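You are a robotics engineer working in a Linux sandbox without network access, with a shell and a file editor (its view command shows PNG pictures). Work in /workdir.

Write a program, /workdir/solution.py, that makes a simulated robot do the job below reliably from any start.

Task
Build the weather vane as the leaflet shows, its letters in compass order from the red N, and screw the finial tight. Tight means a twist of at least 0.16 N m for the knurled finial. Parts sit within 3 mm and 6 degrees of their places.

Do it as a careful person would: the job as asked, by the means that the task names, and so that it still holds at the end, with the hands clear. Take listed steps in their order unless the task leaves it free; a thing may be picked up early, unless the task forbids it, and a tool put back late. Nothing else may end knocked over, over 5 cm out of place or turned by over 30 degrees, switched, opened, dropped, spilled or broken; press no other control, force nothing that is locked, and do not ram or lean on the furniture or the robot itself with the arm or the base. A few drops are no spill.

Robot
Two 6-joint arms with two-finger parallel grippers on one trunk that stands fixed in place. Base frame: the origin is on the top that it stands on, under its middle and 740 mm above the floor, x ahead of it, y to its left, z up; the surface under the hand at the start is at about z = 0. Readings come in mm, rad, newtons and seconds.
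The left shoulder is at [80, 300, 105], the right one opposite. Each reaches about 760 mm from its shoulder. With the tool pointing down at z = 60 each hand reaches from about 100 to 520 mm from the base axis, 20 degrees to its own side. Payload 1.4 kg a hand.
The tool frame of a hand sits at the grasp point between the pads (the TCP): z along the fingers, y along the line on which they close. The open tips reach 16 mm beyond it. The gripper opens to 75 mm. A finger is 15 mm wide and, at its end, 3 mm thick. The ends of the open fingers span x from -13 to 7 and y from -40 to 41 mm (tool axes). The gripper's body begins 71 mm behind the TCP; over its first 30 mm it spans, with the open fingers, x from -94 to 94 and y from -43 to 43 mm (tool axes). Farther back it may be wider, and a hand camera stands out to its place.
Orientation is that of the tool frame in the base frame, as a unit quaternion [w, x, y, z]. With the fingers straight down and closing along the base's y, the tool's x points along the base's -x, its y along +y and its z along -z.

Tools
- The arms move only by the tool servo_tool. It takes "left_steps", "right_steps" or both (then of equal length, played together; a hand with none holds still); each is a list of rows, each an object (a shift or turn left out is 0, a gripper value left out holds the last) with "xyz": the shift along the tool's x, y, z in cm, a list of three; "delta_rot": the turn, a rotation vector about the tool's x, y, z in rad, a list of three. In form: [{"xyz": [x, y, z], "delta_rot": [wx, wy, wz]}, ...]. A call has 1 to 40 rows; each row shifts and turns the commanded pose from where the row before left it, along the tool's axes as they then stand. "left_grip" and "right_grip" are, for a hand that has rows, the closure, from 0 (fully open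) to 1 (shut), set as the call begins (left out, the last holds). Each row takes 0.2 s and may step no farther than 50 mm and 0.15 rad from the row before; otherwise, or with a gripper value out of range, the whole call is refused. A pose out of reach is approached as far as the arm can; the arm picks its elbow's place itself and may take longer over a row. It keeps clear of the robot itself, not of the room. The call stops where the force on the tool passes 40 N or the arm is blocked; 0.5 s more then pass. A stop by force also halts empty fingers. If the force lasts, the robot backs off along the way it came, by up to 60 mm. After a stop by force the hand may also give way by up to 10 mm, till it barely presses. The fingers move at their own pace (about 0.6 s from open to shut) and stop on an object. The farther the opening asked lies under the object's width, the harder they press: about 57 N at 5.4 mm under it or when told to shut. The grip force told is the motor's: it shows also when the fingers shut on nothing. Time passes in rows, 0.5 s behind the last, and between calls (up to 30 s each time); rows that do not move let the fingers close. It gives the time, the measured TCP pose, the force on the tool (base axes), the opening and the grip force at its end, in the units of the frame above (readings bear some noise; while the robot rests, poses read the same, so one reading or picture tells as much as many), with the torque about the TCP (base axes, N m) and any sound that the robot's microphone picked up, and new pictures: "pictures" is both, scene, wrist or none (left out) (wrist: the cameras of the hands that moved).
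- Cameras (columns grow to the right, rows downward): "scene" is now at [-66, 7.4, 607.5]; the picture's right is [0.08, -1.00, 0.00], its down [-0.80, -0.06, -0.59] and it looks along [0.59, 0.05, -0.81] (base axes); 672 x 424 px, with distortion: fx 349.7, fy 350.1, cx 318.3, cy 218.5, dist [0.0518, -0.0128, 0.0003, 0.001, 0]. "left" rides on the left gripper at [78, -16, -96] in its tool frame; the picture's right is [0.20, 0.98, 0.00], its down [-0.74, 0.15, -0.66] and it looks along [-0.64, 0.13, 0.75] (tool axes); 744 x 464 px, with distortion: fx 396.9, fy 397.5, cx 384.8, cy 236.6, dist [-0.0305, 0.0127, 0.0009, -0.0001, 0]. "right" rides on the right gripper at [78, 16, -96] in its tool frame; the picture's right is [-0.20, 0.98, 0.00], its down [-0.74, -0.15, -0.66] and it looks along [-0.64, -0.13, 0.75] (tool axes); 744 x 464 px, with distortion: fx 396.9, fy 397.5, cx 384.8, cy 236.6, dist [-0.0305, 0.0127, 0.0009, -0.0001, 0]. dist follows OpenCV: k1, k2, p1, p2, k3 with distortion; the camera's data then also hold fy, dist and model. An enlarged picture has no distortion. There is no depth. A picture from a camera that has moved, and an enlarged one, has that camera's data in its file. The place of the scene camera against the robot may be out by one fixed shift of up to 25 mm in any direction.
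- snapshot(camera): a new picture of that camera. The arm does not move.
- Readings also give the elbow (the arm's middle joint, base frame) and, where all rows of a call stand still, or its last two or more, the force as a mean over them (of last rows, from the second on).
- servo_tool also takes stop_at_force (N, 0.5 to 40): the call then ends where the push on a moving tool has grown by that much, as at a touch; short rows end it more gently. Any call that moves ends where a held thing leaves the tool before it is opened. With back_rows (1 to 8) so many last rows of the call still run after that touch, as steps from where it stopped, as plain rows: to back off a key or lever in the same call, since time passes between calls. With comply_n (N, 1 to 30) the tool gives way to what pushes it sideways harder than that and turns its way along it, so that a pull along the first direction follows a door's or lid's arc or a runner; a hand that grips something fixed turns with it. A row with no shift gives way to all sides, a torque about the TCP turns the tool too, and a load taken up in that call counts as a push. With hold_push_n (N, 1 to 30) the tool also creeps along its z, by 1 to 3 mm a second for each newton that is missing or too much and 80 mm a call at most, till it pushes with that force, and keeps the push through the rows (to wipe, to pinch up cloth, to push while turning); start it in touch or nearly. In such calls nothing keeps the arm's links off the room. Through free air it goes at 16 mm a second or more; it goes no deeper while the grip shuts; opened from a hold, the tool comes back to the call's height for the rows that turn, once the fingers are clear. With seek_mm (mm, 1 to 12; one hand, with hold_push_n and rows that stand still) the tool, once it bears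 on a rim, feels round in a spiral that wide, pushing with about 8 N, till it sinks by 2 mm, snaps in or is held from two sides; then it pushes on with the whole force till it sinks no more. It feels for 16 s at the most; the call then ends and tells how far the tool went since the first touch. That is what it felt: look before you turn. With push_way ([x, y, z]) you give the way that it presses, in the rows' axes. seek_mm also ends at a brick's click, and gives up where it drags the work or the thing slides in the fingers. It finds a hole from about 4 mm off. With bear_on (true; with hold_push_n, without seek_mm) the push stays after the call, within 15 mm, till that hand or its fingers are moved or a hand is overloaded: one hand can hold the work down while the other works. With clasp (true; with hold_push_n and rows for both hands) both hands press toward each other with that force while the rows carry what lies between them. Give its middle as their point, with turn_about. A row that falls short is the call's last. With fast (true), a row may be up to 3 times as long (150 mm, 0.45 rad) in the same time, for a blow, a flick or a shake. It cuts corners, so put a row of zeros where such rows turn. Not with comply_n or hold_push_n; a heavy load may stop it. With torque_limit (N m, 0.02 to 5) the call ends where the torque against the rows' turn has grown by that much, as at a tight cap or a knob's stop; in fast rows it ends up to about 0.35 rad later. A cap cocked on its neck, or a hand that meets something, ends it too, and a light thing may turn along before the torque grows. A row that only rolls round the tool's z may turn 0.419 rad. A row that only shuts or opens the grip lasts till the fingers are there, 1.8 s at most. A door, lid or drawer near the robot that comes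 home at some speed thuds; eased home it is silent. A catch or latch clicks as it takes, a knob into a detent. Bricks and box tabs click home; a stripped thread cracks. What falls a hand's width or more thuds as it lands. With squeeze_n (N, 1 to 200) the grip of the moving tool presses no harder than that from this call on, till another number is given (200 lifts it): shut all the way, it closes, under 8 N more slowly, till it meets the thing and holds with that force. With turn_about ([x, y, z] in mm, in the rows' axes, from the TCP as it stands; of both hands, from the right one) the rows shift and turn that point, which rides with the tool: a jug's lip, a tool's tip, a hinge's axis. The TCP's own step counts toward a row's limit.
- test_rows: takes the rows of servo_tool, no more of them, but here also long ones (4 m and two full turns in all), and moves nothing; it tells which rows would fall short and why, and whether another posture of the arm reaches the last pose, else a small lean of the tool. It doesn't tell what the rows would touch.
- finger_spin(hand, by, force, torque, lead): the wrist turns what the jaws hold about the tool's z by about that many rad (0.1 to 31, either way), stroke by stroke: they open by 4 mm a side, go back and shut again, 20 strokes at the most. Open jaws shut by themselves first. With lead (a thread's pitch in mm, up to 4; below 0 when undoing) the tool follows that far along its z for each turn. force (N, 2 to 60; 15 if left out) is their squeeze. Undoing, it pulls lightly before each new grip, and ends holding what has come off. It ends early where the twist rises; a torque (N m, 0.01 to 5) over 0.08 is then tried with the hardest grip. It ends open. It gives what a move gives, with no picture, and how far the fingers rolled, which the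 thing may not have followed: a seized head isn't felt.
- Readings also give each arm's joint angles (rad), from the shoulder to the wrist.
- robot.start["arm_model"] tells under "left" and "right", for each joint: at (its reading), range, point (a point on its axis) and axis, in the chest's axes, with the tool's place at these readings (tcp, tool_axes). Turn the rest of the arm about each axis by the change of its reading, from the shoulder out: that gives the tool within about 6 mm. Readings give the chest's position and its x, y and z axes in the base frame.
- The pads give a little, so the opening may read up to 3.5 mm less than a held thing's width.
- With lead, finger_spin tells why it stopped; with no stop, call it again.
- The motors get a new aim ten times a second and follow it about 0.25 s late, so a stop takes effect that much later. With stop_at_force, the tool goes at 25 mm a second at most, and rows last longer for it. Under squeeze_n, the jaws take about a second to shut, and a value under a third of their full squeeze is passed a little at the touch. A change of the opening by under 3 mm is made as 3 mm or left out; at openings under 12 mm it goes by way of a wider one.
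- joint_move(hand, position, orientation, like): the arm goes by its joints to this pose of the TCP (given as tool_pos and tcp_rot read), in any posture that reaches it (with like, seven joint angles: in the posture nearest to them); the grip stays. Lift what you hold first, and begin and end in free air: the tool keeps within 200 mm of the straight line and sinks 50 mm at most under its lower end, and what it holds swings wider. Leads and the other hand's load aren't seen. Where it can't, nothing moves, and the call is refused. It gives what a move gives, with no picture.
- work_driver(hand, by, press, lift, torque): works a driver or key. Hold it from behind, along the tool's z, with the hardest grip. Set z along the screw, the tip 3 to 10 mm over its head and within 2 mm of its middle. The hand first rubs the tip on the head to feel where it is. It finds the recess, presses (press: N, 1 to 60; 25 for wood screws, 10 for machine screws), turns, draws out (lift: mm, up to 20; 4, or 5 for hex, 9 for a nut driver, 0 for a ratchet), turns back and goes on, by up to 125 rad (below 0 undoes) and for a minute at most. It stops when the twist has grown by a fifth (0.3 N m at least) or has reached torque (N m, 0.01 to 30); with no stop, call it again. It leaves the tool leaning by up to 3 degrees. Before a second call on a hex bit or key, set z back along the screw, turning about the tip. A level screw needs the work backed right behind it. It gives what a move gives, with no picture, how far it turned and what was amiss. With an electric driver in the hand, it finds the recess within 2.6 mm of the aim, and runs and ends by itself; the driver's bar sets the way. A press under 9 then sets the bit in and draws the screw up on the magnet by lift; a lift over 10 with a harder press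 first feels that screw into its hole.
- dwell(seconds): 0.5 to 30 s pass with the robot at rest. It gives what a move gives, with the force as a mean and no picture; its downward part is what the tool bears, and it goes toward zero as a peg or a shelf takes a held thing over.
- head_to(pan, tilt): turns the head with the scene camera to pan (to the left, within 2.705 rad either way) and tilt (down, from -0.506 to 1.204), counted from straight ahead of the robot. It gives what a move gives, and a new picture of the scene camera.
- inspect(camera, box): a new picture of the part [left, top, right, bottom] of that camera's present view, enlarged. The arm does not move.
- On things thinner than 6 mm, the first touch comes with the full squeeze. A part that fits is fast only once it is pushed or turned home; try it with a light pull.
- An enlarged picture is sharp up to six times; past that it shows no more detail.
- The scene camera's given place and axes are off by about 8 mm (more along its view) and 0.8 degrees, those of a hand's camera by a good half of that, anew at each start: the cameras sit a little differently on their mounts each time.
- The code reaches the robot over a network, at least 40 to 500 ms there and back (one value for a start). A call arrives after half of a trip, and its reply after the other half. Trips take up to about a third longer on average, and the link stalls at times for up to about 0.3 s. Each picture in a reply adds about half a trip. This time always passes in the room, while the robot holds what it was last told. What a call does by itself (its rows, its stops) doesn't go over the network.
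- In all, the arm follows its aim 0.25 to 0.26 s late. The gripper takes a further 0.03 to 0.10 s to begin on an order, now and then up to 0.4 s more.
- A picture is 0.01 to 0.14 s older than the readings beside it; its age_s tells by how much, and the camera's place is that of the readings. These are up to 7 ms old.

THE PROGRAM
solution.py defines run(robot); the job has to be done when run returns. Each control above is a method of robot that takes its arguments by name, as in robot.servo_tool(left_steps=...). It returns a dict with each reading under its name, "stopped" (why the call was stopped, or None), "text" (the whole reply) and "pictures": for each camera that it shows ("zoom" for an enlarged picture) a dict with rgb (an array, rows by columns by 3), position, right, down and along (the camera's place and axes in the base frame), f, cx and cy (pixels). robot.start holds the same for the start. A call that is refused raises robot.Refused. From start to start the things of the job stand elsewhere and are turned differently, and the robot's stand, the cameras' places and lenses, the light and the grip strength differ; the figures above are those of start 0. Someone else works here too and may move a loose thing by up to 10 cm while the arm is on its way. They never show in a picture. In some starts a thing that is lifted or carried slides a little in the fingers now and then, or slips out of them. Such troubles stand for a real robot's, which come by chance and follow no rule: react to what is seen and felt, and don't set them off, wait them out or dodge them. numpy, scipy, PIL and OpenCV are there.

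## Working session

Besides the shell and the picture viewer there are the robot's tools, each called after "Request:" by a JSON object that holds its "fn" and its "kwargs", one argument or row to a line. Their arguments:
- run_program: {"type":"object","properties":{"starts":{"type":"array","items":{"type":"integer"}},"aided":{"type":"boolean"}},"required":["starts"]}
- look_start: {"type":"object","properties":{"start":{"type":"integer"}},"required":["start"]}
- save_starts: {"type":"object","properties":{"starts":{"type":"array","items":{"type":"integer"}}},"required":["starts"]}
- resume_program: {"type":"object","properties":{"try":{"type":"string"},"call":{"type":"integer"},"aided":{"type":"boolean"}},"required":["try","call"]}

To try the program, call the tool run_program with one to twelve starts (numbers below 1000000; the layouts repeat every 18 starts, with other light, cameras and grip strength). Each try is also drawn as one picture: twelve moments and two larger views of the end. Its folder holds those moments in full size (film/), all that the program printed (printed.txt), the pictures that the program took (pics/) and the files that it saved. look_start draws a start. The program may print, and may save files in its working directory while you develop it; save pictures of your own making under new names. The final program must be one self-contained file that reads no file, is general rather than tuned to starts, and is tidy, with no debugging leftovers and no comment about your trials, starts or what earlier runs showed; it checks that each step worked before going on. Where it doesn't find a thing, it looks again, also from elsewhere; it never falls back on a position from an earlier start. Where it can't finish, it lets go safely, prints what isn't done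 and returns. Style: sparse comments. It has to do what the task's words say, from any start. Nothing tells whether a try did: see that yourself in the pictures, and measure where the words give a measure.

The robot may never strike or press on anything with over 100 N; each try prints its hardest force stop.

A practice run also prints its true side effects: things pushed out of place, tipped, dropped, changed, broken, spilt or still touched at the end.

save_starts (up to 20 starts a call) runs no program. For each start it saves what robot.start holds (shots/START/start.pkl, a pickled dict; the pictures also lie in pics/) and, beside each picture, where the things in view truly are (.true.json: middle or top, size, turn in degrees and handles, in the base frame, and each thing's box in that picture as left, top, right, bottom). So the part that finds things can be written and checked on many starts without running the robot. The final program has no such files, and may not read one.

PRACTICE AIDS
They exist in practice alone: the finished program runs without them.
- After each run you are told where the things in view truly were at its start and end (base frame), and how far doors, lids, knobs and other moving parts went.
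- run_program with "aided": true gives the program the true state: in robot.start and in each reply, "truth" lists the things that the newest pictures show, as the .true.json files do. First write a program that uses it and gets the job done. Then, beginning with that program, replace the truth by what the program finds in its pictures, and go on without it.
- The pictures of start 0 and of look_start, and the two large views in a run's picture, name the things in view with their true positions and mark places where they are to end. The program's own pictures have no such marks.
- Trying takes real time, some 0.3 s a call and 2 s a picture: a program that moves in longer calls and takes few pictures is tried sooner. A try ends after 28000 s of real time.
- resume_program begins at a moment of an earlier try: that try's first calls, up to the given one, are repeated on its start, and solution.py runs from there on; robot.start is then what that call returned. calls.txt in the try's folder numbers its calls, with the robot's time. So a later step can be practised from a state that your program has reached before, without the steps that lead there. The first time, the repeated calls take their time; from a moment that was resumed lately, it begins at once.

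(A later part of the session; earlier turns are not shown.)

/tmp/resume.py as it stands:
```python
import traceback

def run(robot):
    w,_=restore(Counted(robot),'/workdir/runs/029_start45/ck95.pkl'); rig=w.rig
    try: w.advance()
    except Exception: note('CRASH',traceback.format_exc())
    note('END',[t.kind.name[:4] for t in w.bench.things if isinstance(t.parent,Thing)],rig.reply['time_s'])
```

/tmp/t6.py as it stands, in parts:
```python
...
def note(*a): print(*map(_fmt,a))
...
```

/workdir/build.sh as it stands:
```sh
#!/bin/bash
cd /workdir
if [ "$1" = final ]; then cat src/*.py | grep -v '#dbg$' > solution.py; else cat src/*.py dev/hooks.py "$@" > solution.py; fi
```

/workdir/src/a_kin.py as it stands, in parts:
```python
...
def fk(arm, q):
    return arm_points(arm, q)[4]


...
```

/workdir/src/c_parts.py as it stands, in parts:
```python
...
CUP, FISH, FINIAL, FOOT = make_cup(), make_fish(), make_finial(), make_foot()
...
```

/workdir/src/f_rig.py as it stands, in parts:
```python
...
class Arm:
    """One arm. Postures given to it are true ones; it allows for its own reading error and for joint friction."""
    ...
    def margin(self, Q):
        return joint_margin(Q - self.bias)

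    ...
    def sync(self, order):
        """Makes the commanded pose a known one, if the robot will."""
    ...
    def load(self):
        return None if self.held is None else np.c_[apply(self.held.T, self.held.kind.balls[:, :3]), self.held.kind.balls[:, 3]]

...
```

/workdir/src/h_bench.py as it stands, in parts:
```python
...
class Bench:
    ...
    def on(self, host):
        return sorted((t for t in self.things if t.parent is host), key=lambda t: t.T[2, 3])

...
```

```bash
cd /workdir && cat dev/res.sh; python3 - <<'EOF'
import pickle,glob,numpy as np
np.set_printoptions(precision=0,suppress=True,linewidth=200)
for r in ['040_start77','040_start73','040_start68']:
    fs=sorted(glob.glob(f'/workdir/runs/{r}/ck*.pkl'),key=lambda f:int(f.split('ck')[-1][:-4]))
    for f in fs[::4]:
        s=pickle.load(open(f,'rb'))
        print(r,s['calls'],*[(h[0],a['lag'][1]*1000,a['lag'][-1]*1000) for h,a in s['arms'].items()])
EOF
```

```text
#!/bin/bash
# res.sh RUN CALL [extra python]: builds a solution that resumes from a checkpoint
d=$(ls -d /workdir/runs/$1*)
cat > /tmp/resume.py <<EOT
import traceback
$3
def run(robot):
    w,_=restore(Counted(robot),'$d/ck$2.pkl'); rig=w.rig
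    try: ${4:-w.build()}
    except Exception: note('CRASH',traceback.format_exc())
    note('END',[t.kind.name[:4] for t in w.bench.things if isinstance(t.parent,Thing)],rig.reply['time_s'])
EOT
cd /workdir; ./build.sh /tmp/resume.py; python -c "import solution" && basename $d
040_start77 42 ('l', array([ 6., 16., 13., 16., 13.,  5.]), array([ -4., -15., -16., -14.,  -9., -14.])) ('r', array([10., 15., 14., 14., 12., 15.]), array([ -4., -13., -19., -17.,  -8.,  -5.]))
040_start77 50 ('l', array([ 6., 16., 13., 16., 13.,  5.]), array([ -4., -15., -16., -14.,  -9., -14.])) ('r', array([ 8., 21.,  9., 17., 10., 10.]), array([ -4., -19., -20.,  -8., -13., -10.]))
040_start77 320 ('l', array([ 6., 18., 15., 17., 15.,  9.]), array([ -4., -11., -20., -17., -10., -13.])) ('r', array([ 6., 12., 12., 14., 11., 13.]), array([  4., -29., -26., -29., -13.,  -6.]))
040_start77 396 ('l', array([ 5., 14.,  9., 16.,  6.,  8.]), array([ -4., -12., -20., -14., -11., -12.])) ('r', array([-0., 10., -2., 26.,  8., 12.]), array([-16., -19., -25.,  -7., -17.,  -2.]))
040_start77 569 ('l', array([-2.,  2., 17., 12.,  6.,  5.]), array([ -5., -18., -17., -11., -14.,  -6.])) ('r', array([ 1.,  6.,  1., 26., 17., 26.]), array([-15., -21., -28., -11., -27.,   4.]))
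040_start77 727 ('l', array([ 2., 11., 16., 15., 22., 19.]), array([ -3., -14., -17.,  -3., -10.,  -8.])) ('r', array([ 1., 14.,  1., 26.,  9., 21.]), array([-25., -14., -22., -11., -27.,   4.]))
040_start77 836 ('l', array([ 4., 13.,  8., 14.,  7.,  5.]), array([ -3., -19., -19., -18., -13.,  -8.])) ('r', array([ -2.,   7., -11.,  29.,  18.,  12.]), array([-26., -14., -20.,   2., -29.,   4.]))
040_start77 1040 ('l', array([ 5., 16.,  9., 10., 13., 12.]), array([ -5., -10., -29.,  -7., -10., -11.])) ('r', array([ -3.,  13., -12.,  32.,  -1.,   9.]), array([-17., -22., -23.,  12., -24.,  12.]))
040_start77 1112 ('l', array([ 5., 16.,  9., 10., 13., 12.]), array([ -5., -10., -29.,  -7., -10., -11.])) ('r', array([ -2.,  -9., -12.,  29., -12.,  11.]), array([-21., -18., -38.,   5., -22.,  -4.]))
040_start77 1216 ('l', array([ 4., 20.,  7.,  6., 17., 12.]), array([-10.,  -2., -31.,  -1., -12., -16.])) ('r', array([  2.,   2., -12.,  31.,  -5.,  15.]), array([-24., -13., -38.,  12., -29.,   1.]))
040_start77 1326 ('l', array([ 2., 15.,  5., -2., 19., 13.]), array([ -9.,   1., -24.,   6., -11., -14.])) ('r', array([ 5., 19.,  9., 22., 13., 11.]), array([ -5., -16., -29., -14., -20., -12.]))
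040_start77 1577 ('l', array([ 2., -5.,  2., -2.,  5., 10.]), array([ -9., -17., -26., -24., -11., -12.])) ('r', array([ 5., 16.,  3., 17., 19.,  4.]), array([ -7., -21., -29., -27., -19., -18.]))
040_start73 41 ('l', array([ 6., 17.,  9., 13., 13., 15.]), array([ -5., -16., -15., -16.,  -1., -13.])) ('r', array([ 5., 15., 13., 14.,  7., 12.]), array([ -5.,  -9., -23., -16., -16., -13.]))
040_start73 50 ('l', array([ 6., 16., 11., 10., 15., 16.]), array([ -3., -17., -15., -13.,  -1., -10.])) ('r', array([ 4., 18., 11., 13.,  9., 16.]), array([ -5., -10., -19., -10., -17., -17.]))
040_start73 219 ('l', array([ 9., 17.,  4., 18., 24., 23.]), array([ -8.,  -9., -12.,  -9., -12., -12.])) ('r', array([-4., 15., 15., 16.,  6.,  9.]), array([ -6., -33., -21., -33., -18., -17.]))
040_start73 329 ('l', array([ 6., 10., 12., 17., 23., 16.]), array([  0., -18., -17., -15., -14.,  -5.])) ('r', array([-3.,  5.,  9., 20., -0.,  4.]), array([ -8., -25., -21., -34., -23., -17.]))
040_start73 441 ('l', array([ 4., 10., 18., 14., 14., 11.]), array([  0., -14., -13., -23., -12., -15.])) ('r', array([ 4.,  9.,  4., 21., 12.,  4.]), array([-10., -19., -21., -16., -17., -12.]))
040_start73 595 ('l', array([ 5., 15., 16., 18., 15.,  8.]), array([ -1., -12., -25., -31., -10.,  -5.])) ('r', array([ 5.,  8., 17., 21., 10.,  8.]), array([-10., -19., -18., -13., -18., -19.]))
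040_start73 785 ('l', array([ 8., 13., 20., 20., 21., 18.]), array([ -4.,  -7., -18., -19.,  -9.,  -8.])) ('r', array([ 4., 14., 21., 12.,  4., 10.]), array([ -6., -33., -17., -31., -16., -17.]))
040_start73 935 ('l', array([ 3., 14., 13., 16., 10., 12.]), array([ -1.,  -7., -16., -21.,  -4.,  -6.])) ('r', array([ 2., -4., 29., 12., 14., 10.]), array([ -3., -33., -18., -25., -14., -18.]))
040_start68 39 ('l', array([ 3., 16., 10., 13., 12., 15.]), array([ -5., -20., -21., -16., -10., -14.])) ('r', array([10., 13., 13., 11., 10.,  6.]), array([ -7., -16., -10., -17., -12., -15.]))
040_start68 48 ('l', array([ 3., 16., 10., 13., 12., 15.]), array([ -5., -20., -21., -16., -10., -14.])) ('r', array([ 5., 23., 22., -2., 10., 13.]), array([ -7., -23., -17., -22., -15., -19.]))
040_start68 191 ('l', array([ 5., 17.,  9.,  8., 11., 22.]), array([  0., -24., -21., -15.,  -7.,   0.])) ('r', array([ 4., 23., 26.,  1.,  8., 14.]), array([ -7., -24., -10., -21., -15., -16.]))
040_start68 377 ('l', array([ 2., 20., -2., 11.,  9., 10.]), array([ -0., -15., -22.,  -7.,  -9., -10.])) ('r', array([ 6., 16., 25.,  2.,  9., 15.]), array([ -6., -14.,  -2., -26., -13.,  -5.]))
040_start68 555 ('l', array([ 4.,  6., 17., 12., 23., 12.]), array([ -6., -11., -13., -19., -14., -11.])) ('r', array([ 2.,  5., 27.,  4., 11., 14.]), array([  3., -19.,   0., -29., -13., -15.]))
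040_start68 727 ('l', array([13., 17., 14.,  8., 25., 12.]), array([ -5., -15., -16., -17.,  -9., -10.])) ('r', array([-4., 14., 19.,  3., -1.,  2.]), array([ -1.,  -9., -11., -20.,  -8., -20.]))
040_start68 848 ('l', array([ 3., 12., 18.,  9., 14.,  9.]), array([ -3., -13., -12., -33.,  -9.,  -8.])) ('r', array([ 7., 15., 16.,  5., 10., 15.]), array([ -6., -16.,  -9., -22., -11., -14.]))
```

```bash
cd /workdir && dev/res.sh 040_start77 53 "
_follow=Arm.follow
def follow(self,path,speed=160.0,learn=0.0,**o):
    _follow(self,path,speed,learn,**o)
    note('mv',self.hand,speed,self.read,(self.order-self.read)*1000,self.margin(self.order),[l for l in self.rig.reply['text'].split('\n') if 'row' in l][:2])
    if speed==170:
        r=self.read; self.sync(self.order); note('SYNC',self.hand,(self.read-r)*1000,fk(self,self.read)[:3,3]-fk(self,r)[:3,3])
    if _CALLS[0]>420: raise SystemExit
Arm.follow=follow
"
```

```text
040_start77
```

Request:
{"fn": "resume_program", "kwargs": {
  "try": "040_start77",
  "call": 53
}}

```text
start 77: the program ran to its end; ended at 902 s after 370 calls; force stops 0; side effects: none; picture: runs/041_start77/film.png
truly, at the start (base frame, mm): weather vane foot middle [340.0, 31.0, 126.0], turned -109.0 degrees; long sleeve middle [105.0, 70.0, 25.0], turned -23.0 degrees; four-way hub middle [97.0, 137.0, 11.0], turned -20.0 degrees; north letter middle [394.0, 283.0, 44.0], turned 90.0 degrees; east letter middle [266.0, 283.0, 44.0], turned 90.0 degrees; south letter middle [458.0, 282.0, 44.0], turned 90.0 degrees; west letter middle [330.0, 283.0, 44.0], turned 90.0 degrees; long sleeve middle [403.0, 184.0, 25.0], turned 4.0 degrees; three-way hub middle [167.0, -188.0, 11.0], turned -1.0 degrees; wind cup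 middle [462.0, -126.0, 9.0], turned 74.0 degrees; wind cup middle [342.0, -375.0, 9.0], turned 22.0 degrees; wind cup middle [424.0, -305.0, 11.0], turned -168.0 degrees; brass sleeve middle [357.0, 149.0, 20.0], turned 56.0 degrees; copper fish pointer middle [519.0, -127.0, 16.0], turned 73.0 degrees; knurled finial middle [206.0, -30.0, 14.0], turned -48.0 degrees; letter rack middle [362.0, 263.0, 16.0], turned 90.0 degrees
truly, at the end (base frame, mm): weather vane foot middle [340.0, 31.0, 126.0], turned -109.0 degrees; long sleeve middle [105.0, 70.0, 25.0], turned -23.0 degrees; four-way hub middle [340.0, 31.0, 91.0], turned -172.0 degrees; north letter middle [392.0, 286.0, 44.0], turned 89.0 degrees; east letter middle [400.0, 40.0, 114.0], turned 8.0 degrees; south letter middle [227.0, -110.0, 21.0], turned -180.0 degrees; west letter middle [280.0, 23.0, 114.0], turned -172.0 degrees; long sleeve middle [341.0, 31.0, 55.0], turned 15.0 degrees; three-way hub middle [167.0, -188.0, 11.0], turned -1.0 degrees; wind cup middle [462.0, -126.0, 9.0], turned 74.0 degrees; wind cup middle [342.0, -375.0, 9.0], turned 22.0 degrees; wind cup middle [424.0, -305.0, 11.0], turned -168.0 degrees; brass sleeve middle [178.0, -94.0, 20.0], turned 16.0 degrees; copper fish pointer middle [519.0, -127.0, 16.0], turned 73.0 degrees; knurled finial middle [232.0, -365.0, 14.0], turned 178.0 degrees; letter rack middle [360.0, 266.0, 16.0], turned 89.0 degrees
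```

```bash
cd /workdir && ./build.sh; grep -E " (SYNC|STOP|TROUBLE|RESYNC) " runs/041_start77/log.txt | cut -c1-170; grep " mv right" runs/041_start77/log.txt | head -60 | cut -c1-200
```

```text
6s c55 i0 SYNC right [2.51 0.83 -14 -1.19 6.68 7.47] [0.8 3.6 5.2]
30s c77 i7 SYNC right [-2.09 -2.63 3.96 -3.34 -5.92 6.42] [-0.4 0.1 0.1]
72s c109 i17 SYNC right [-0.49 -1.83 3.65 -8.27 -1.93 -1.74] [0.4 1 -0.1]
94s c128 i23 SYNC right [-0.92 0 -0.35 -3.25 4.41 6.19] [1.1 -0.2 0.3]
173s c169 i40 SYNC left [-0.39 1.93 -1.81 1.93 -3.05 -1.39] [0.2 0.3 -0.2]
198s c185 i45 SYNC right [-1.29 2.96 -3.23 6.28 -0.14 -0.25] [-0.3 0.7 -0.5]
204s c187 i45 SYNC left [0.41 1.35 -1.11 -5.29 0.05 -1.59] [0.6 -1.5 -0.2]
225s c198 i48 SYNC left [-0.16 -0.37 1.84 -0.47 0.91 2.87] [0.1 -0.1 -0.4]
230s c201 i48 SYNC right [0.12 6.62 -0.44 5.81 0.98 -2.88] [-0.4 -1.4 -1.5]
245s c217 i53 SYNC right [-0.96 -0.76 0.88 -2.1 0.02 -3.96] [0.4 -0.2 -0.1]
260s c227 i56 SYNC right [0.53 -0.81 -0.63 -4.41 -4.72 5.96] [0.1 0.8 1.3]
267s c232 i58 SYNC left [0.06 -0.07 0.5 -0.4 1.98 -2.94] [0.3 -0.2 0.1]
297s c251 i66 SYNC left [-0.11 0.92 -1.16 -4.83 -0.01 -1.12] [1.2 -0.4 0.1]
349s c280 i87 SYNC left [-0.46 0.68 -1.66 0.98 -1.26 5.62] [-0.3 0 0.2]
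351s c282 i87 SYNC right [1.29 0.79 -3.16 1.74 6.47 5.4] [0.7 0.1 0.3]
392s c300 i94 SYNC right [-0.78 0.06 0.69 -1.72 -7.18 -6.28] [0.3 0.7 0.6]
403s c305 i98 SYNC left [0.05 0.59 -0.7 2.15 1.99 -4.94] [0.1 -0.3 0.3]
451s c336 i117 SYNC right [0.64 -2.52 2.06 2.46 4.31 6.56] [0 1.2 0]
459s c338 i117 SYNC left [0.49 0.78 -0.09 4.14 0.27 9.44] [0.3 1 -0.5]
476s c349 i120 SYNC left [4.53 0.95 -4.84 4.89 9.3 0.44] [-0 -0.5 0.7]
481s c351 i120 SYNC right [0.06 0.25 0.03 0.68 -5 -6.93] [-0.1 0.8 0.2]
491s c354 i122 SYNC right [0.15 0.08 0.02 -0.31 -1.98 0.25] [-0 0.3 0.2]
499s c359 i126 SYNC left [-0.29 0.46 0.42 -0.06 1.62 -3.14] [0.2 -0.3 0]
545s c381 i133 SYNC left [0.57 -2.12 7.01 -13.2 0.07 7.65] [0.5 -1.2 -0.9]
606s c414 i141 SYNC left [0.98 -1.4 3.26 -4.51 7.14 0.81] [0.6 -0.7 0]
6s c54 i0 mv right 170 [1.17 0.75 1.31 0.36 0.79 0.65] [10.6 22.3 -31.1 4.43 22 21.4] 0.51 ()
11s c59 i2 mv right 45 [1.14 0.78 1.3 0.31 0.77 0.61] [-6.51 23.6 -19.3 -16.5 -9.43 -8.87] 0.56 ()
14s c62 i3 mv right 45 [1.14 0.79 1.28 0.31 0.79 0.64] [-5.65 23.8 -16.7 -15.5 -11.5 -11.5] 0.54 ()
16s c65 i4 mv right 45 [1.13 0.78 1.3 0.3 0.78 0.62] [-6.61 19.6 -15 -22.6 -12.7 -15] 0.55 ()
18s c68 i5 mv right 45 [1.13 0.78 1.32 0.27 0.77 0.6] [-6.62 19.4 -28.6 -2.96 -12.1 -6.5] 0.56 ()
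21s c71 i6 mv right 40 [1.11 0.81 1.27 0.26 0.75 0.59] [-6.87 24 -21.5 -7.93 -11.6 -1.89] 0.58 ()
24s c73 i6 mv right 45 [1.11 0.79 1.16 0.4 0.75 0.58] [-5.79 -35.4 -25.4 16.8 -8.96 -4.61] 0.58 ()
29s c76 i7 mv right 170 [0.86 0.03 1.28 0.82 0.03 0.06] [-5.64 -21.2 10.7 -1.58 -12.5 17.7] 0.69 ()
33s c79 i8 mv right 45 [0.87 0.01 1.36 0.78 0.03 0.07] [6.56 -17.8 6.41 -17.9 13.1 9.31] 0.74 ()
38s c83 i9 mv right 45 [0.89 -0.04 1.47 0.67 0.1 0.08] [5.44 -22.9 16.8 -25 8.22 6.87] 0.86 ()
46s c89 i11 mv right 40 [0.89 -0.08 1.59 0.58 0.11 0.08] [4.82 -18.1 9.33 -19.1 4.93 8.21] 0.86 ()
50s c92 i12 mv right 40 [0.89 -0.09 1.68 0.5 0.11 0.09] [1.84 -16.2 8.16 -12.2 -16.4 8.34] 0.87 ()
55s c95 i13 mv right 40 [0.88 -0.11 1.86 0.35 0.1 0.09] [-3.35 -16.8 8.22 -10.5 -15.1 9.51] 0.87 ()
59s c98 i14 mv right 40 [0.88 -0.09 2.05 0.15 0.09 0.09] [-5.68 13.6 12.8 -20.5 -9.04 7.6] 0.89 ()
62s c101 i15 mv right 40 [0.88 -0.07 2.14 0.04 0.1 0.09] [-3.34 13.9 15 -23.6 10.5 -8.72] 0.89 ()
67s c105 i16 mv right 70 [0.89 -0.22 2.19 0.12 0.11 0.09] [4.44 -14.7 17.5 14.2 5.94 8.66] 0.76 ()
71s c108 i17 mv right 170 [1.12 0.7 1.31 1.26 -0.85 -1.71] [2.74 17.2 15.2 -15.1 -18.6 -11.2] 0.26 ()
76s c113 i19 mv right 45 [1.15 0.69 1.4 1.15 -0.87 -1.66] [5 14.3 7.92 1.92 4.84 -0.44] 0.36 ()
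79s c116 i20 mv right 45 [1.15 0.69 1.41 1.16 -0.87 -1.67] [7.25 4.3 1.17 -0.37 8.14 9.14] 0.35 ()
82s c119 i21 mv right 45 [1.15 0.68 1.39 1.18 -0.87 -1.66] [7.66 -0.69 11.3 -10 11.5 5.98] 0.34 ()
85s c122 i22 mv right 40 [1.18 0.68 1.43 1.11 -0.88 -1.63] [6.61 -24.8 16.1 -17.2 14.9 12] 0.42 ()
87s c124 i22 mv right 45 [1.18 0.64 1.35 1.23 -0.87 -1.62] [7.77 -28.1 -29.3 17.4 7.55 4.67] 0.26 ()
93s c127 i23 mv right 170 [0.67 0.16 1.1 1.17 -0.51 -0.49] [-8 15.1 -18.5 -19.9 7.98 10] 0.36 ()
97s c130 i24 mv right 45 [0.66 0.17 1.18 1.12 -0.52 -0.5] [-0.42 -23.6 6.55 -22 -9.7 -0.48] 0.42 ()
103s c134 i25 mv right 45 [0.67 0.12 1.27 1.05 -0.51 -0.48] [6.54 -23.3 9.45 -28.4 9.84 7.33] 0.49 ()
107s c137 i26 mv right 45 [0.67 0.12 1.29 1.03 -0.5 -0.48] [3.01 -26.2 10.9 -26 -0.11 1.89] 0.51 ()
111s c140 i27 mv right 45 [0.67 0.12 1.28 1.04 -0.51 -0.49] [2.93 -24.1 8.34 -27.3 4.43 5.4] 0.5 ()
115s c143 i28 mv right 45 [0.67 0.12 1.27 1.05 -0.5 -0.48] [0.59 -29.1 18.3 -31 3.3 4.87] 0.49 ()
123s c149 i30 mv right 40 [0.67 0.08 1.41 0.94 -0.5 -0.48] [-4.66 -21.1 7.61 -21.2 -19.6 4.35] 0.59 ()
127s c152 i31 mv right 40 [0.67 0.06 1.51 0.86 -0.51 -0.48] [-4.63 -25.4 15.4 -29 -19.5 6.83] 0.68 ()
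132s c155 i32 mv right 40 [0.67 0.04 1.72 0.68 -0.51 -0.48] [-4.2 -22.6 10.1 -23.6 -16.9 4.91] 0.76 ()
138s c158 i35 mv right 40 [0.67 0.04 1.91 0.48 -0.5 -0.48] [-4.82 15.4 8.04 -19.5 -17.7 2.24] 0.76 ()
143s c161 i38 mv right 40 [0.67 0.08 2.05 0.31 -0.5 -0.47] [-4.72 15 13.6 -27.6 -16 0.84] 0.76 ()
148s c165 i39 mv right 70 [0.62 -0.03 2.05 0.42 -0.54 -0.51] [-5.45 -19.9 13.9 7.68 -10.8 -7.27] 0.73 ()
197s c184 i45 mv right 170 [-1.75 0.09 1.15 1.38 -0.03 0] [-2.7 13.7 -15.3 14 11.6 8.59] 0.12 ()
229s c200 i48 mv right 170 [1.16 0.32 1.72 1.21 -0.07 -1.11] [6.7 17.8 12.9 4.99 9.66 -6.43] 0.3 ()
234s c205 i50 mv right 45 [1.17 0.35 1.77 1.12 -0.06 -1.12] [7.2 14.1 19.7 -15.7 12.4 3.65] 0.41 ()
236s c208 i51 mv right 45 [1.17 0.34 1.78 1.13 -0.07 -1.13] [4.09 14.5 15.2 -10.6 10.4 4.06] 0.39 ()
238s c211 i52 mv right 40 [1.17 0.36 1.81 1.09 -0.07 -1.13] [2.03 15.7 12.4 -8.86 8.34 5.43] 0.43 ()
240s c213 i52 mv right 45 [1.17 0.31 1.71 1.22 -0.07 -1.13] [5.71 -22 -21.4 16.2 11.4 5.69] 0.27 ()
244s c216 i53 mv right 170 [-0.07 -0.31 2.36 1.11 -0.02 -1.61] [-16.9 -16.4 13.3 -12.9 9.74 -21.2] 0.41 ()
250s c221 i55 mv right 45 [-0.1 -0.25 2.46 0.97 -0.02 -1.63] [-1.77 17.9 17.1 -33.5 14.6 0.93] 0.44 ()
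252s c223 i55 mv right 70 [-0.1 -0.31 2.34 1.14 -0.02 -1.63] [-0.29 -15.6 -16.7 10.4 11.6 2.42] 0.36 ()
260s c226 i56 mv right 170 [0.2 -0.02 2.16 0.45 -1.08 -0.95] [7.77 15.1 -21.4 -12.8 -22.7 14.5] 0.18 ()
350s c281 i87 mv right 170 [0.55 -0.09 2.23 0.16 -0.67 -0.47] [7.4 -17.1 10.9 -12.6 16.4 7.98] 0.63 ()
359s c286 i90 mv right 45 [0.6 -0.03 2.22 0.09 -0.62 -0.43] [9.19 15 -21.8 -13.1 14.1 6.51] 0.67 ()
362s c289 i91 mv right 45 [0.61 -0.02 2.21 0.1 -0.62 -0.43] [7.4 11.4 -16 -17 13.8 7.68] 0.67 ()
365s c292 i92 mv right 40 [0.63 0.02 2.21 0.06 -0.61 -0.41] [8.45 14.8 -16.4 -19.9 15.8 10.6] 0.69 ()
376s c294 i92 mv right 55 [1.19 0.29 1.8 0.63 0.94 1.05] [7.34 16.7 -17.9 15.1 17.8 15.6] 0.36 ()
378s c295 i92 mv right 70 [1.27 0.27 1.74 0.83 0.96 1.18] [6.34 -22.9 -16.5 8.59 20.4 7.01] 0.34 ()
391s c299 i94 mv right 170 [0.12 -0.02 1.86 1.07 -0.94 -1.23] [-5.18 -17 10.7 -12.6 -21.7 -12.1] 0.32 ()
450s c335 i117 mv right 170 [-1.75 0.1 1.16 1.37 -0.01 0] [-7.61 7.57 -14.1 15.5 6.58 10.7] 0.12 ()
480s c350 i120 mv right 170 [0.28 -0.1 1.9 1.29 -0.58 -1.44] [6.32 -9.71 7.17 -4.65 -16.7 -11.1] 0.22 ()
491s c353 i122 mv right 170 [0.03 -0.09 1.91 1.19 -0.96 -1.37] [-5.03 9.13 10.6 -8.48 -18.8 8.69] 0.3 ()
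```

```bash
cd /workdir && cat > /tmp/x.py <<'EOF'
_follow=Arm.follow
def follow(self,path,speed=160.0,learn=0.0,**o):
    _follow(self,path,speed,learn,**o)
    note('mv',self.hand,speed,self.read,(self.order-self.read)*1000,self.margin(self.order),[l for l in self.rig.reply['text'].split('\n') if not l.startswith(('left','right','time','chest','head'))])
    r=self.read; self.sync(self.order); note('SYNC',self.hand,(self.read-r)*1000,fk(self,self.read)[:3,3]-fk(self,r)[:3,3])
    if self.rig.bench.on(None) and any(t.kind is FISH and t.checked for t in self.rig.bench.things) or _CALLS[0]>90: raise SystemExit
Arm.follow=follow
_b=Bench.__init__
def b(self,rig): _b(self,rig); rig.bench=self
Bench.__init__=b
EOF
./build.sh /tmp/x.py; cat build.sh
```

```text
#!/bin/bash
cd /workdir
if [ "$1" = final ]; then cat src/*.py | grep -v '#dbg$' > solution.py; else cat src/*.py dev/hooks.py "$@" > solution.py; fi
```

Request:
{"fn": "resume_program", "kwargs": {
  "try": "040_start77",
  "call": 0
}}

```text
refused: call: 1 to 1785 in that try
```

Request:
{"fn": "run_program", "kwargs": {
  "starts": [77],
  "aided": true
}}

```text
start 77: the program ran to its end; ended at 189 s after 68 calls; force stops 0; side effects: none; picture: runs/042_start77/film.png
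truly, at the start (base frame, mm): weather vane foot middle [340.0, 31.0, 126.0], turned -109.0 degrees; long sleeve middle [105.0, 70.0, 25.0], turned -23.0 degrees; four-way hub middle [97.0, 137.0, 11.0], turned -20.0 degrees; north letter middle [394.0, 283.0, 44.0], turned 90.0 degrees; east letter middle [266.0, 283.0, 44.0], turned 90.0 degrees; south letter middle [458.0, 282.0, 44.0], turned 90.0 degrees; west letter middle [330.0, 283.0, 44.0], turned 90.0 degrees; long sleeve middle [403.0, 184.0, 25.0], turned 4.0 degrees; three-way hub middle [167.0, -188.0, 11.0], turned -1.0 degrees; wind cup middle [462.0, -126.0, 9.0], turned 74.0 degrees; wind cup middle [342.0, -375.0, 9.0], turned 22.0 degrees; wind cup middle [424.0, -305.0, 11.0], turned -168.0 degrees; brass sleeve middle [357.0, 149.0, 20.0], turned 56.0 degrees; copper fish pointer middle [519.0, -127.0, 16.0], turned 73.0 degrees; knurled finial middle [206.0, -30.0, 14.0], turned -48.0 degrees; letter rack middle [362.0, 263.0, 16.0], turned 90.0 degrees
truly, at the end (base frame, mm): weather vane foot middle [340.0, 31.0, 126.0], turned -109.0 degrees; long sleeve middle [105.0, 70.0, 25.0], turned -23.0 degrees; four-way hub middle [97.0, 137.0, 11.0], turned -20.0 degrees; north letter middle [394.0, 283.0, 44.0], turned 90.0 degrees; east letter middle [266.0, 283.0, 44.0], turned 90.0 degrees; south letter middle [458.0, 282.0, 44.0], turned 90.0 degrees; west letter middle [330.0, 283.0, 44.0], turned 90.0 degrees; long sleeve middle [403.0, 184.0, 25.0], turned 4.0 degrees; three-way hub middle [167.0, -188.0, 11.0], turned -1.0 degrees; wind cup middle [462.0, -126.0, 9.0], turned 74.0 degrees; wind cup middle [342.0, -375.0, 9.0], turned 22.0 degrees; wind cup middle [424.0, -305.0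, 11.0], turned -168.0 degrees; brass sleeve middle [357.0, 149.0, 20.0], turned 56.0 degrees; copper fish pointer middle [519.0, -127.0, 16.0], turned 73.0 degrees; knurled finial middle [206.0, -30.0, 14.0], turned -48.0 degrees; wind cup rack middle [345.0, -240.0, 22.0], turned -90.0 degrees
```

```bash
cd /workdir && ./build.sh; grep -E " (SYNC|mv|STOP|TROUBLE|RESYNC) " runs/042_start77/log.txt | cut -c1-330; sed -n 1,100p src/a_kin.py | grep -n -i "limit\|range\|margin" 
```

```text
1s c1 i0 mv left 200 [-0.01 -0.36 1.71 1.25 -0.01 -0] [3.43 -7.48 14.3 -20.8 -5.37 13.7] 0.31 ()
2s c2 i0 SYNC left [3.48 -1.24 2.68 -6.45 0.25 0.41] [1 0.8 -0]
3s c4 i0 mv left 200 [-0.3 -0.19 1.91 1.31 0.01 0] [-7.98 13.9 9.41 8.69 8.1 9.03] 0.21 ()
4s c5 i0 SYNC left [-1.9 5.62 -1.12 3.48 -0.2 -1.89] [-0.5 -0.3 -0.7]
9s c10 i0 mv left 220 [1.75 0.1 1.15 1.35 -0.01 -0] [4.01 15.4 -20 11.3 -3.31 -8.85] 0.17 ()
10s c11 i0 SYNC left [0.01 0.35 -0.87 0.54 -1.03 -1.71] [-0.1 0 0.1]
11s c12 i0 mv right 200 [0.01 -0.36 1.71 1.24 0.01 -0.01] [1.21 -6.38 11.6 -16.2 5.88 -7.87] 0.31 ()
12s c13 i0 SYNC right [0.5 0.2 1.56 -3.75 0.26 0.42] [0.7 0.1 -0.2]
13s c15 i0 mv right 200 [0.3 -0.19 1.9 1.32 -0.01 0] [8.79 8.44 17 7.54 -8.23 9.79] 0.21 ()
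14s c16 i0 SYNC right [2.97 -1.34 5.82 0.53 -0.11 0.98] [-1.6 0.2 -1.1]
19s c21 i0 mv right 220 [-1.76 0.1 1.14 1.35 0.02 -0.01] [-0.36 10.8 -16.4 16 -1.39 -1.3] 0.17 ()
20s c22 i0 SYNC right [0.1 -2.85 3.26 0.59 0.05 0.08] [0.2 0.9 -0.1]
68s c37 i1 mv left 170 [-0.18 -0.1 1.72 1.32 0.41 1.14] [-6.67 -13 10 -7.72 13.8 13.5] 0.22 ()
68s c38 i1 SYNC left [-0.44 -4.48 3.83 -2.53 1.91 5.53] [-0.3 -0.3 0.2]
73s c40 i2 mv left 170 [-1.07 0.32 1.27 1.05 0.03 0.07] [-3.24 17.6 -18.3 -16.7 -12.2 -16.4] 0.54 ()
73s c41 i2 SYNC left [0.79 -0.21 0.48 -2.25 -0.62 -2.3] [0.5 -0.2 0.1]
81s c44 i3 mv left 170 [1.75 0.1 1.15 1.3 0.02 0.03] [3.56 11.3 12.4 13.9 -9.75 -8.84] 0.27 ()
82s c45 i3 SYNC left [1.46 0.77 0.6 3.65 0.82 1.21] [-0.3 -0.8 -0.8]
85s c46 i3 mv right 170 [0.37 0.04 1.59 1.28 -0.4 -1.05] [10.7 -18 12.1 -11.3 -8.44 -9.75] 0.26 ()
85s c47 i3 SYNC right [4.36 1.7 -0.93 -1.33 0.31 -0.56] [0 1.4 -0.2]
90s c49 i4 mv right 170 [1.13 0.5 1.02 1.2 0.08 0.22] [6.59 17.7 -22.1 16.3 15.4 16.9] 0.29 ()
90s c50 i4 SYNC right [0.15 1.55 -4.97 4.44 7.06 7.14] [0.7 -0.4 0.6]
96s c53 i5 mv right 170 [-1.75 0.1 1.16 1.38 -0.01 0] [-2.6 16.4 5.77 9.92 -0.84 -8.63] 0.12 ()
97s c54 i5 SYNC right [0.72 5.46 -2.31 1.85 0.35 -1.37] [-0 -0.7 -1.2]
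99s c55 i5 mv right 170 [0.13 0.66 1.1 1.34 -0.57 -1.46] [4.44 23.9 -10.4 -11.2 -14.2 -15.6] 0.18 ()
100s c56 i5 SYNC right [-0.13 0.7 2.28 -3.9 -3.01 -8.15] [0.7 0.5 -0.7]
107s c58 i7 mv right 170 [-0.53 0.22 1.84 1.17 -0.58 -1.69] [-3.29 -16.4 5.47 -7.95 -12.4 -3.5] 0.34 ()
108s c59 i7 SYNC right [0 0 0 0 0 0] [0 0 0]
115s c61 i9 mv right 170 [-0.25 0.44 1.53 1.24 -0.58 -1.62] [5.14 22.8 -19.5 11.8 -13.4 4.78] 0.25 ()
115s c62 i9 SYNC right [0.44 7.13 -9.36 11.9 -0.04 0.52] [-0.5 0.3 -0.1]
123s c64 i11 mv right 170 [0.78 0.07 2 0.93 -0.57 -1.25] [9.55 -18.2 9.87 -11.3 12.3 8.59] 0.58 ()
124s c65 i11 SYNC right [1.66 1.02 -1.24 1.79 0.09 0.78] [-0.5 0.2 0]
131s c67 i13 mv right 170 [0.44 0.5 1.46 0.86 0.4 0.83] [-7.17 18.5 -14.5 -19.1 16.9 12.3] 0.67 ()
132s c68 i13 SYNC right [-1.22 -0.12 -0.12 -5.25 1.6 2.75] [1.5 -0.1 0.4]
```

```bash
cd /workdir && dev/res.sh 040_start68 377 "
_call=Rig.call
def call(self,tool,**k):
    r=_call(self,tool,**k)
    if tool=='servo_tool': note('TEXT',len(k.get('left_steps',k.get('right_steps'))),[l for l in r['text'].split('\n') if not l.startswith(('left','right','time','chest','head'))],self.arms['left'].read,self.arms['right'].read)
    if _CALLS[0]>391: raise SystemExit
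    return r
Rig.call=call
"
```

```text
040_start68
```

Request:
{"fn": "resume_program", "kwargs": {
  "try": "040_start68",
  "call": 377
}}

```text
start 68: the program ran to its end; ended at 571 s after 15 calls; force stops 0; side effects: vane west is still touched; picture: runs/043_start68/film.png
truly, at the start (base frame, mm): weather vane foot middle [250.0, -113.0, 126.0], turned 75.0 degrees; long sleeve middle [185.0, -229.0, 25.0], turned -18.0 degrees; four-way hub middle [386.0, -111.0, 11.0], turned 17.0 degrees; north letter middle [309.0, 190.0, 44.0], turned 71.0 degrees; east letter middle [188.0, 230.0, 44.0], turned 72.0 degrees; south letter middle [370.0, 169.0, 44.0], turned 72.0 degrees; west letter middle [248.0, 210.0, 44.0], turned 72.0 degrees; long sleeve middle [318.0, 62.0, 25.0], turned -63.0 degrees; three-way hub middle [525.0, -169.0, 11.0], turned 36.0 degrees; wind cup middle [204.0, -371.0, 9.0], turned 155.0 degrees; wind cup middle [537.0, -502.0, 9.0], turned -34.0 degrees; wind cup middle [610.0, -298.0, 9.0], turned 34.0 degrees; brass sleeve middle [370.0, -185.0, 20.0], turned 174.0 degrees; copper fish pointer middle [326.0, -491.0, 16.0], turned 179.0 degrees; knurled finial middle [395.0, -29.0, 14.0], turned -162.0 degrees; wind cup rack middle [395.0, -390.0, 22.0], turned -90.0 degrees
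truly, at the end (base frame, mm): weather vane foot middle [250.0, -113.0, 126.0], turned 75.0 degrees; long sleeve middle [185.0, -229.0, 25.0], turned -18.0 degrees; four-way hub middle [251.0, -112.0, 91.0], turned 128.0 degrees; north letter middle [298.0, -75.0, 114.0], turned 38.0 degrees; east letter middle [185.0, 233.0, 44.0], turned 71.0 degrees; south letter middle [203.0, -149.0, 114.0], turned -142.0 degrees; west letter middle [211.0, -67.0, 115.0], turned 132.0 degrees; long sleeve middle [250.0, -112.0, 55.0], turned -154.0 degrees; three-way hub middle [525.0, -169.0, 11.0], turned 36.0 degrees; wind cup middle [204.0, -371.0, 9.0], turned 155.0 degrees; wind cup middle [537.0, -502.0, 9.0], turned -34.0 degrees; wind cup middle [610.0, -298.0, 9.0], turned 34.0 degrees; brass sleeve middle [370.0, -185.0, 20.0], turned 174.0 degrees; copper fish pointer middle [326.0, -491.0, 16.0], turned 179.0 degrees; knurled finial middle [283.0, 358.0, 14.0], turned -123.0 degrees; letter rack middle [270.0, 183.0, 16.0], turned 71.0 degrees
```

```bash
cd /workdir && ./build.sh; cut -c1-400 runs/043_start68/log.txt | grep -v measure; cat src/a_kin.py | sed -n 95,176p
```

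```text
0s c377 i0 CHECKPOINT 377
5s c377 i0 PLAN east letter left peg 13.6 6 0 165
8s c378 i0 TEXT 20 () [-0.84 0.16 1.48 1.12 0.48 0.87] [0.56 -0.62 1.95 1.34 -0.11 -0.13]
9s c379 i0 locate left 0.65 14 12 [2.05 0.3]
11s c380 i1 TEXT 6 () [-0.89 0.19 1.57 0.96 0.46 0.82] [0.56 -0.63 1.95 1.34 -0.11 -0.13]
13s c381 i1 locate left 0.65 13 9 [3.03 0.13]
17s c383 i2 turn four-way hub -1.24 1006 -122.1
19s c384 i4 TEXT 5 () [-0.92 0.22 1.63 0.87 0.45 0.79] [0.56 -0.63 1.95 1.34 -0.11 -0.13]
22s c387 i5 TEXT 7 () [-0.92 0.22 1.6 0.9 0.44 0.78] [0.56 -0.63 1.95 1.34 -0.11 -0.13]
24s c389 i6 pick miss [-1.85 0.27 -2.27]
25s c390 i6 TEXT 4 () [-0.94 0.25 1.63 0.84 0.44 0.77] [0.56 -0.63 1.95 1.34 -0.11 -0.13]
32s c391 i6 TEXT 40 () [-1.28 0.13 1.78 0.69 -0.27 -0.41] [0.56 -0.63 1.95 1.34 -0.11 -0.13]
36s c392 i6 TEXT 21 () [-1.28 0.13 1.78 0.68 -0.27 -0.42] [0.56 -0.63 1.95 1.34 -0.11 -0.13]
def tool_rot(azimuth, lean=0.0, roll=0.0):
    """Fingers down, swung out by lean toward azimuth, then rolled about their own axis."""
    return rz(azimuth) @ ry(PI - lean) @ rz(roll)


def heading(v):
    return np.arctan2(v[..., 1], v[..., 0])


def between(A, B, n):
    """n + 1 poses on the straight way from A to B."""
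    t = np.linspace(0, 1, n + 1)[:, None]
    R = A[:3, :3] @ Rot.from_rotvec(t * rotvec(A[:3, :3].T @ B[:3, :3])).as_matrix()
    return pose(A[:3, 3] + t * (B[:3, 3] - A[:3, 3]), R)


def apart(A, B):
    return norm(A[:3, 3] - B[:3, 3]), norm(rotvec(A[:3, :3].T @ B[:3, :3]))


def offset(A, B):
    """The shift and the turn that lead from A to B."""
    return np.concatenate([(B - A)[..., :3, 3], rotvec(B[..., :3, :3] @ np.swapaxes(A[..., :3, :3], -1, -2))], -1)


def grid(*axes):
    return [a.ravel() for a in np.meshgrid(*axes, indexing='ij')]


# ---------------------------------------------------------------- arm kinematics

BASE = {hand: vec(60, 300 * s, 0) for hand, s in SIDE.items()}
SHOULDER_R, SHOULDER_Z = 20.0, 104.9
UPPER, FORE, FORE_BEND, WRIST = 264.05, 252.25, 0.2400, 73.9
TCP_IN_WRIST = vec(44.0, 0.0, 166.35)
Q_LOW = vec(-2.583, -1.536, FORE_BEND + 0.2, -1.536, -1.536, -2.059)
Q_HIGH = vec(2.583, 2.059, 3.054, 1.536, 1.536, 2.059)


def arm_points(arm, q):
    """Shoulder, elbow, wrist pitch joint, the wrist's pose before its yaw and roll, and the tool's pose."""
    q0, q1, q2, q3, q4, q5 = np.moveaxis(q, -1, 0)
    A = rz(q0)
    s = arm.base + A @ vec(SHOULDER_R, 0, SHOULDER_Z)
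    e = s + (A @ ry(q1))[..., 2] * UPPER
    w = e + (A @ ry(q1 + q2 - FORE_BEND))[..., 2] * FORE
    H = A @ ry(q1 + q2 + q3)
    c = w + H[..., 2] * WRIST
    R = H @ rx(q4) @ rz(q5)
    return s, e, w, pose(c, H), pose(c + R @ TCP_IN_WRIST, R)


def fk(arm, q):
    return arm_points(arm, q)[4]


def ik(arm, T):
    """Joint angles; a pose out of reach gets an elbow angle beyond its range."""
    R = T[..., :3, :3]
    c = T[..., :3, 3] - R @ TCP_IN_WRIST - arm.base
    q0 = heading(c)
    M = rz(-q0) @ R
    pitch = wrap(np.arctan2(M[..., 0, 2], M[..., 2, 2]) - 2.6) + 2.6
    r = np.hypot(c[..., 0], c[..., 1]) - SHOULDER_R - WRIST * np.sin(pitch)
    z = c[..., 2] - SHOULDER_Z - WRIST * np.cos(pitch)
    b = np.arccos(np.clip((r * r + z * z - UPPER ** 2 - FORE ** 2) / (2 * UPPER * FORE), -1, 1))
    q1 = np.arctan2(r, z) - np.arctan2(FORE * np.sin(b), UPPER + FORE * np.cos(b))
    q2 = b + FORE_BEND
    q4 = -np.arcsin(np.clip(M[..., 1, 2], -1, 1))
    return np.stack([q0, q1, q2, pitch - q1 - q2, q4, np.arctan2(M[..., 1, 0], M[..., 1, 1])], -1)


def in_range(q):
    return np.clip(q, Q_LOW + 0.003, Q_HIGH - 0.003)


def joint_margin(q):
    """Angle to the nearest joint limit; near the wrist's lock and the base's axis it counts for less."""
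    margin = np.minimum(q - Q_LOW, Q_HIGH - q).min(-1)
    pitch = q[..., 1:4].sum(-1)
    out = SHOULDER_R + UPPER * np.sin(q[..., 1]) + FORE * np.sin(q[..., 1] + q[..., 2] - FORE_BEND) + WRIST * np.sin(pitch)
    return np.minimum(np.minimum(margin, 1.3 - abs(q[..., 4])), (out - 40) / 300)
```

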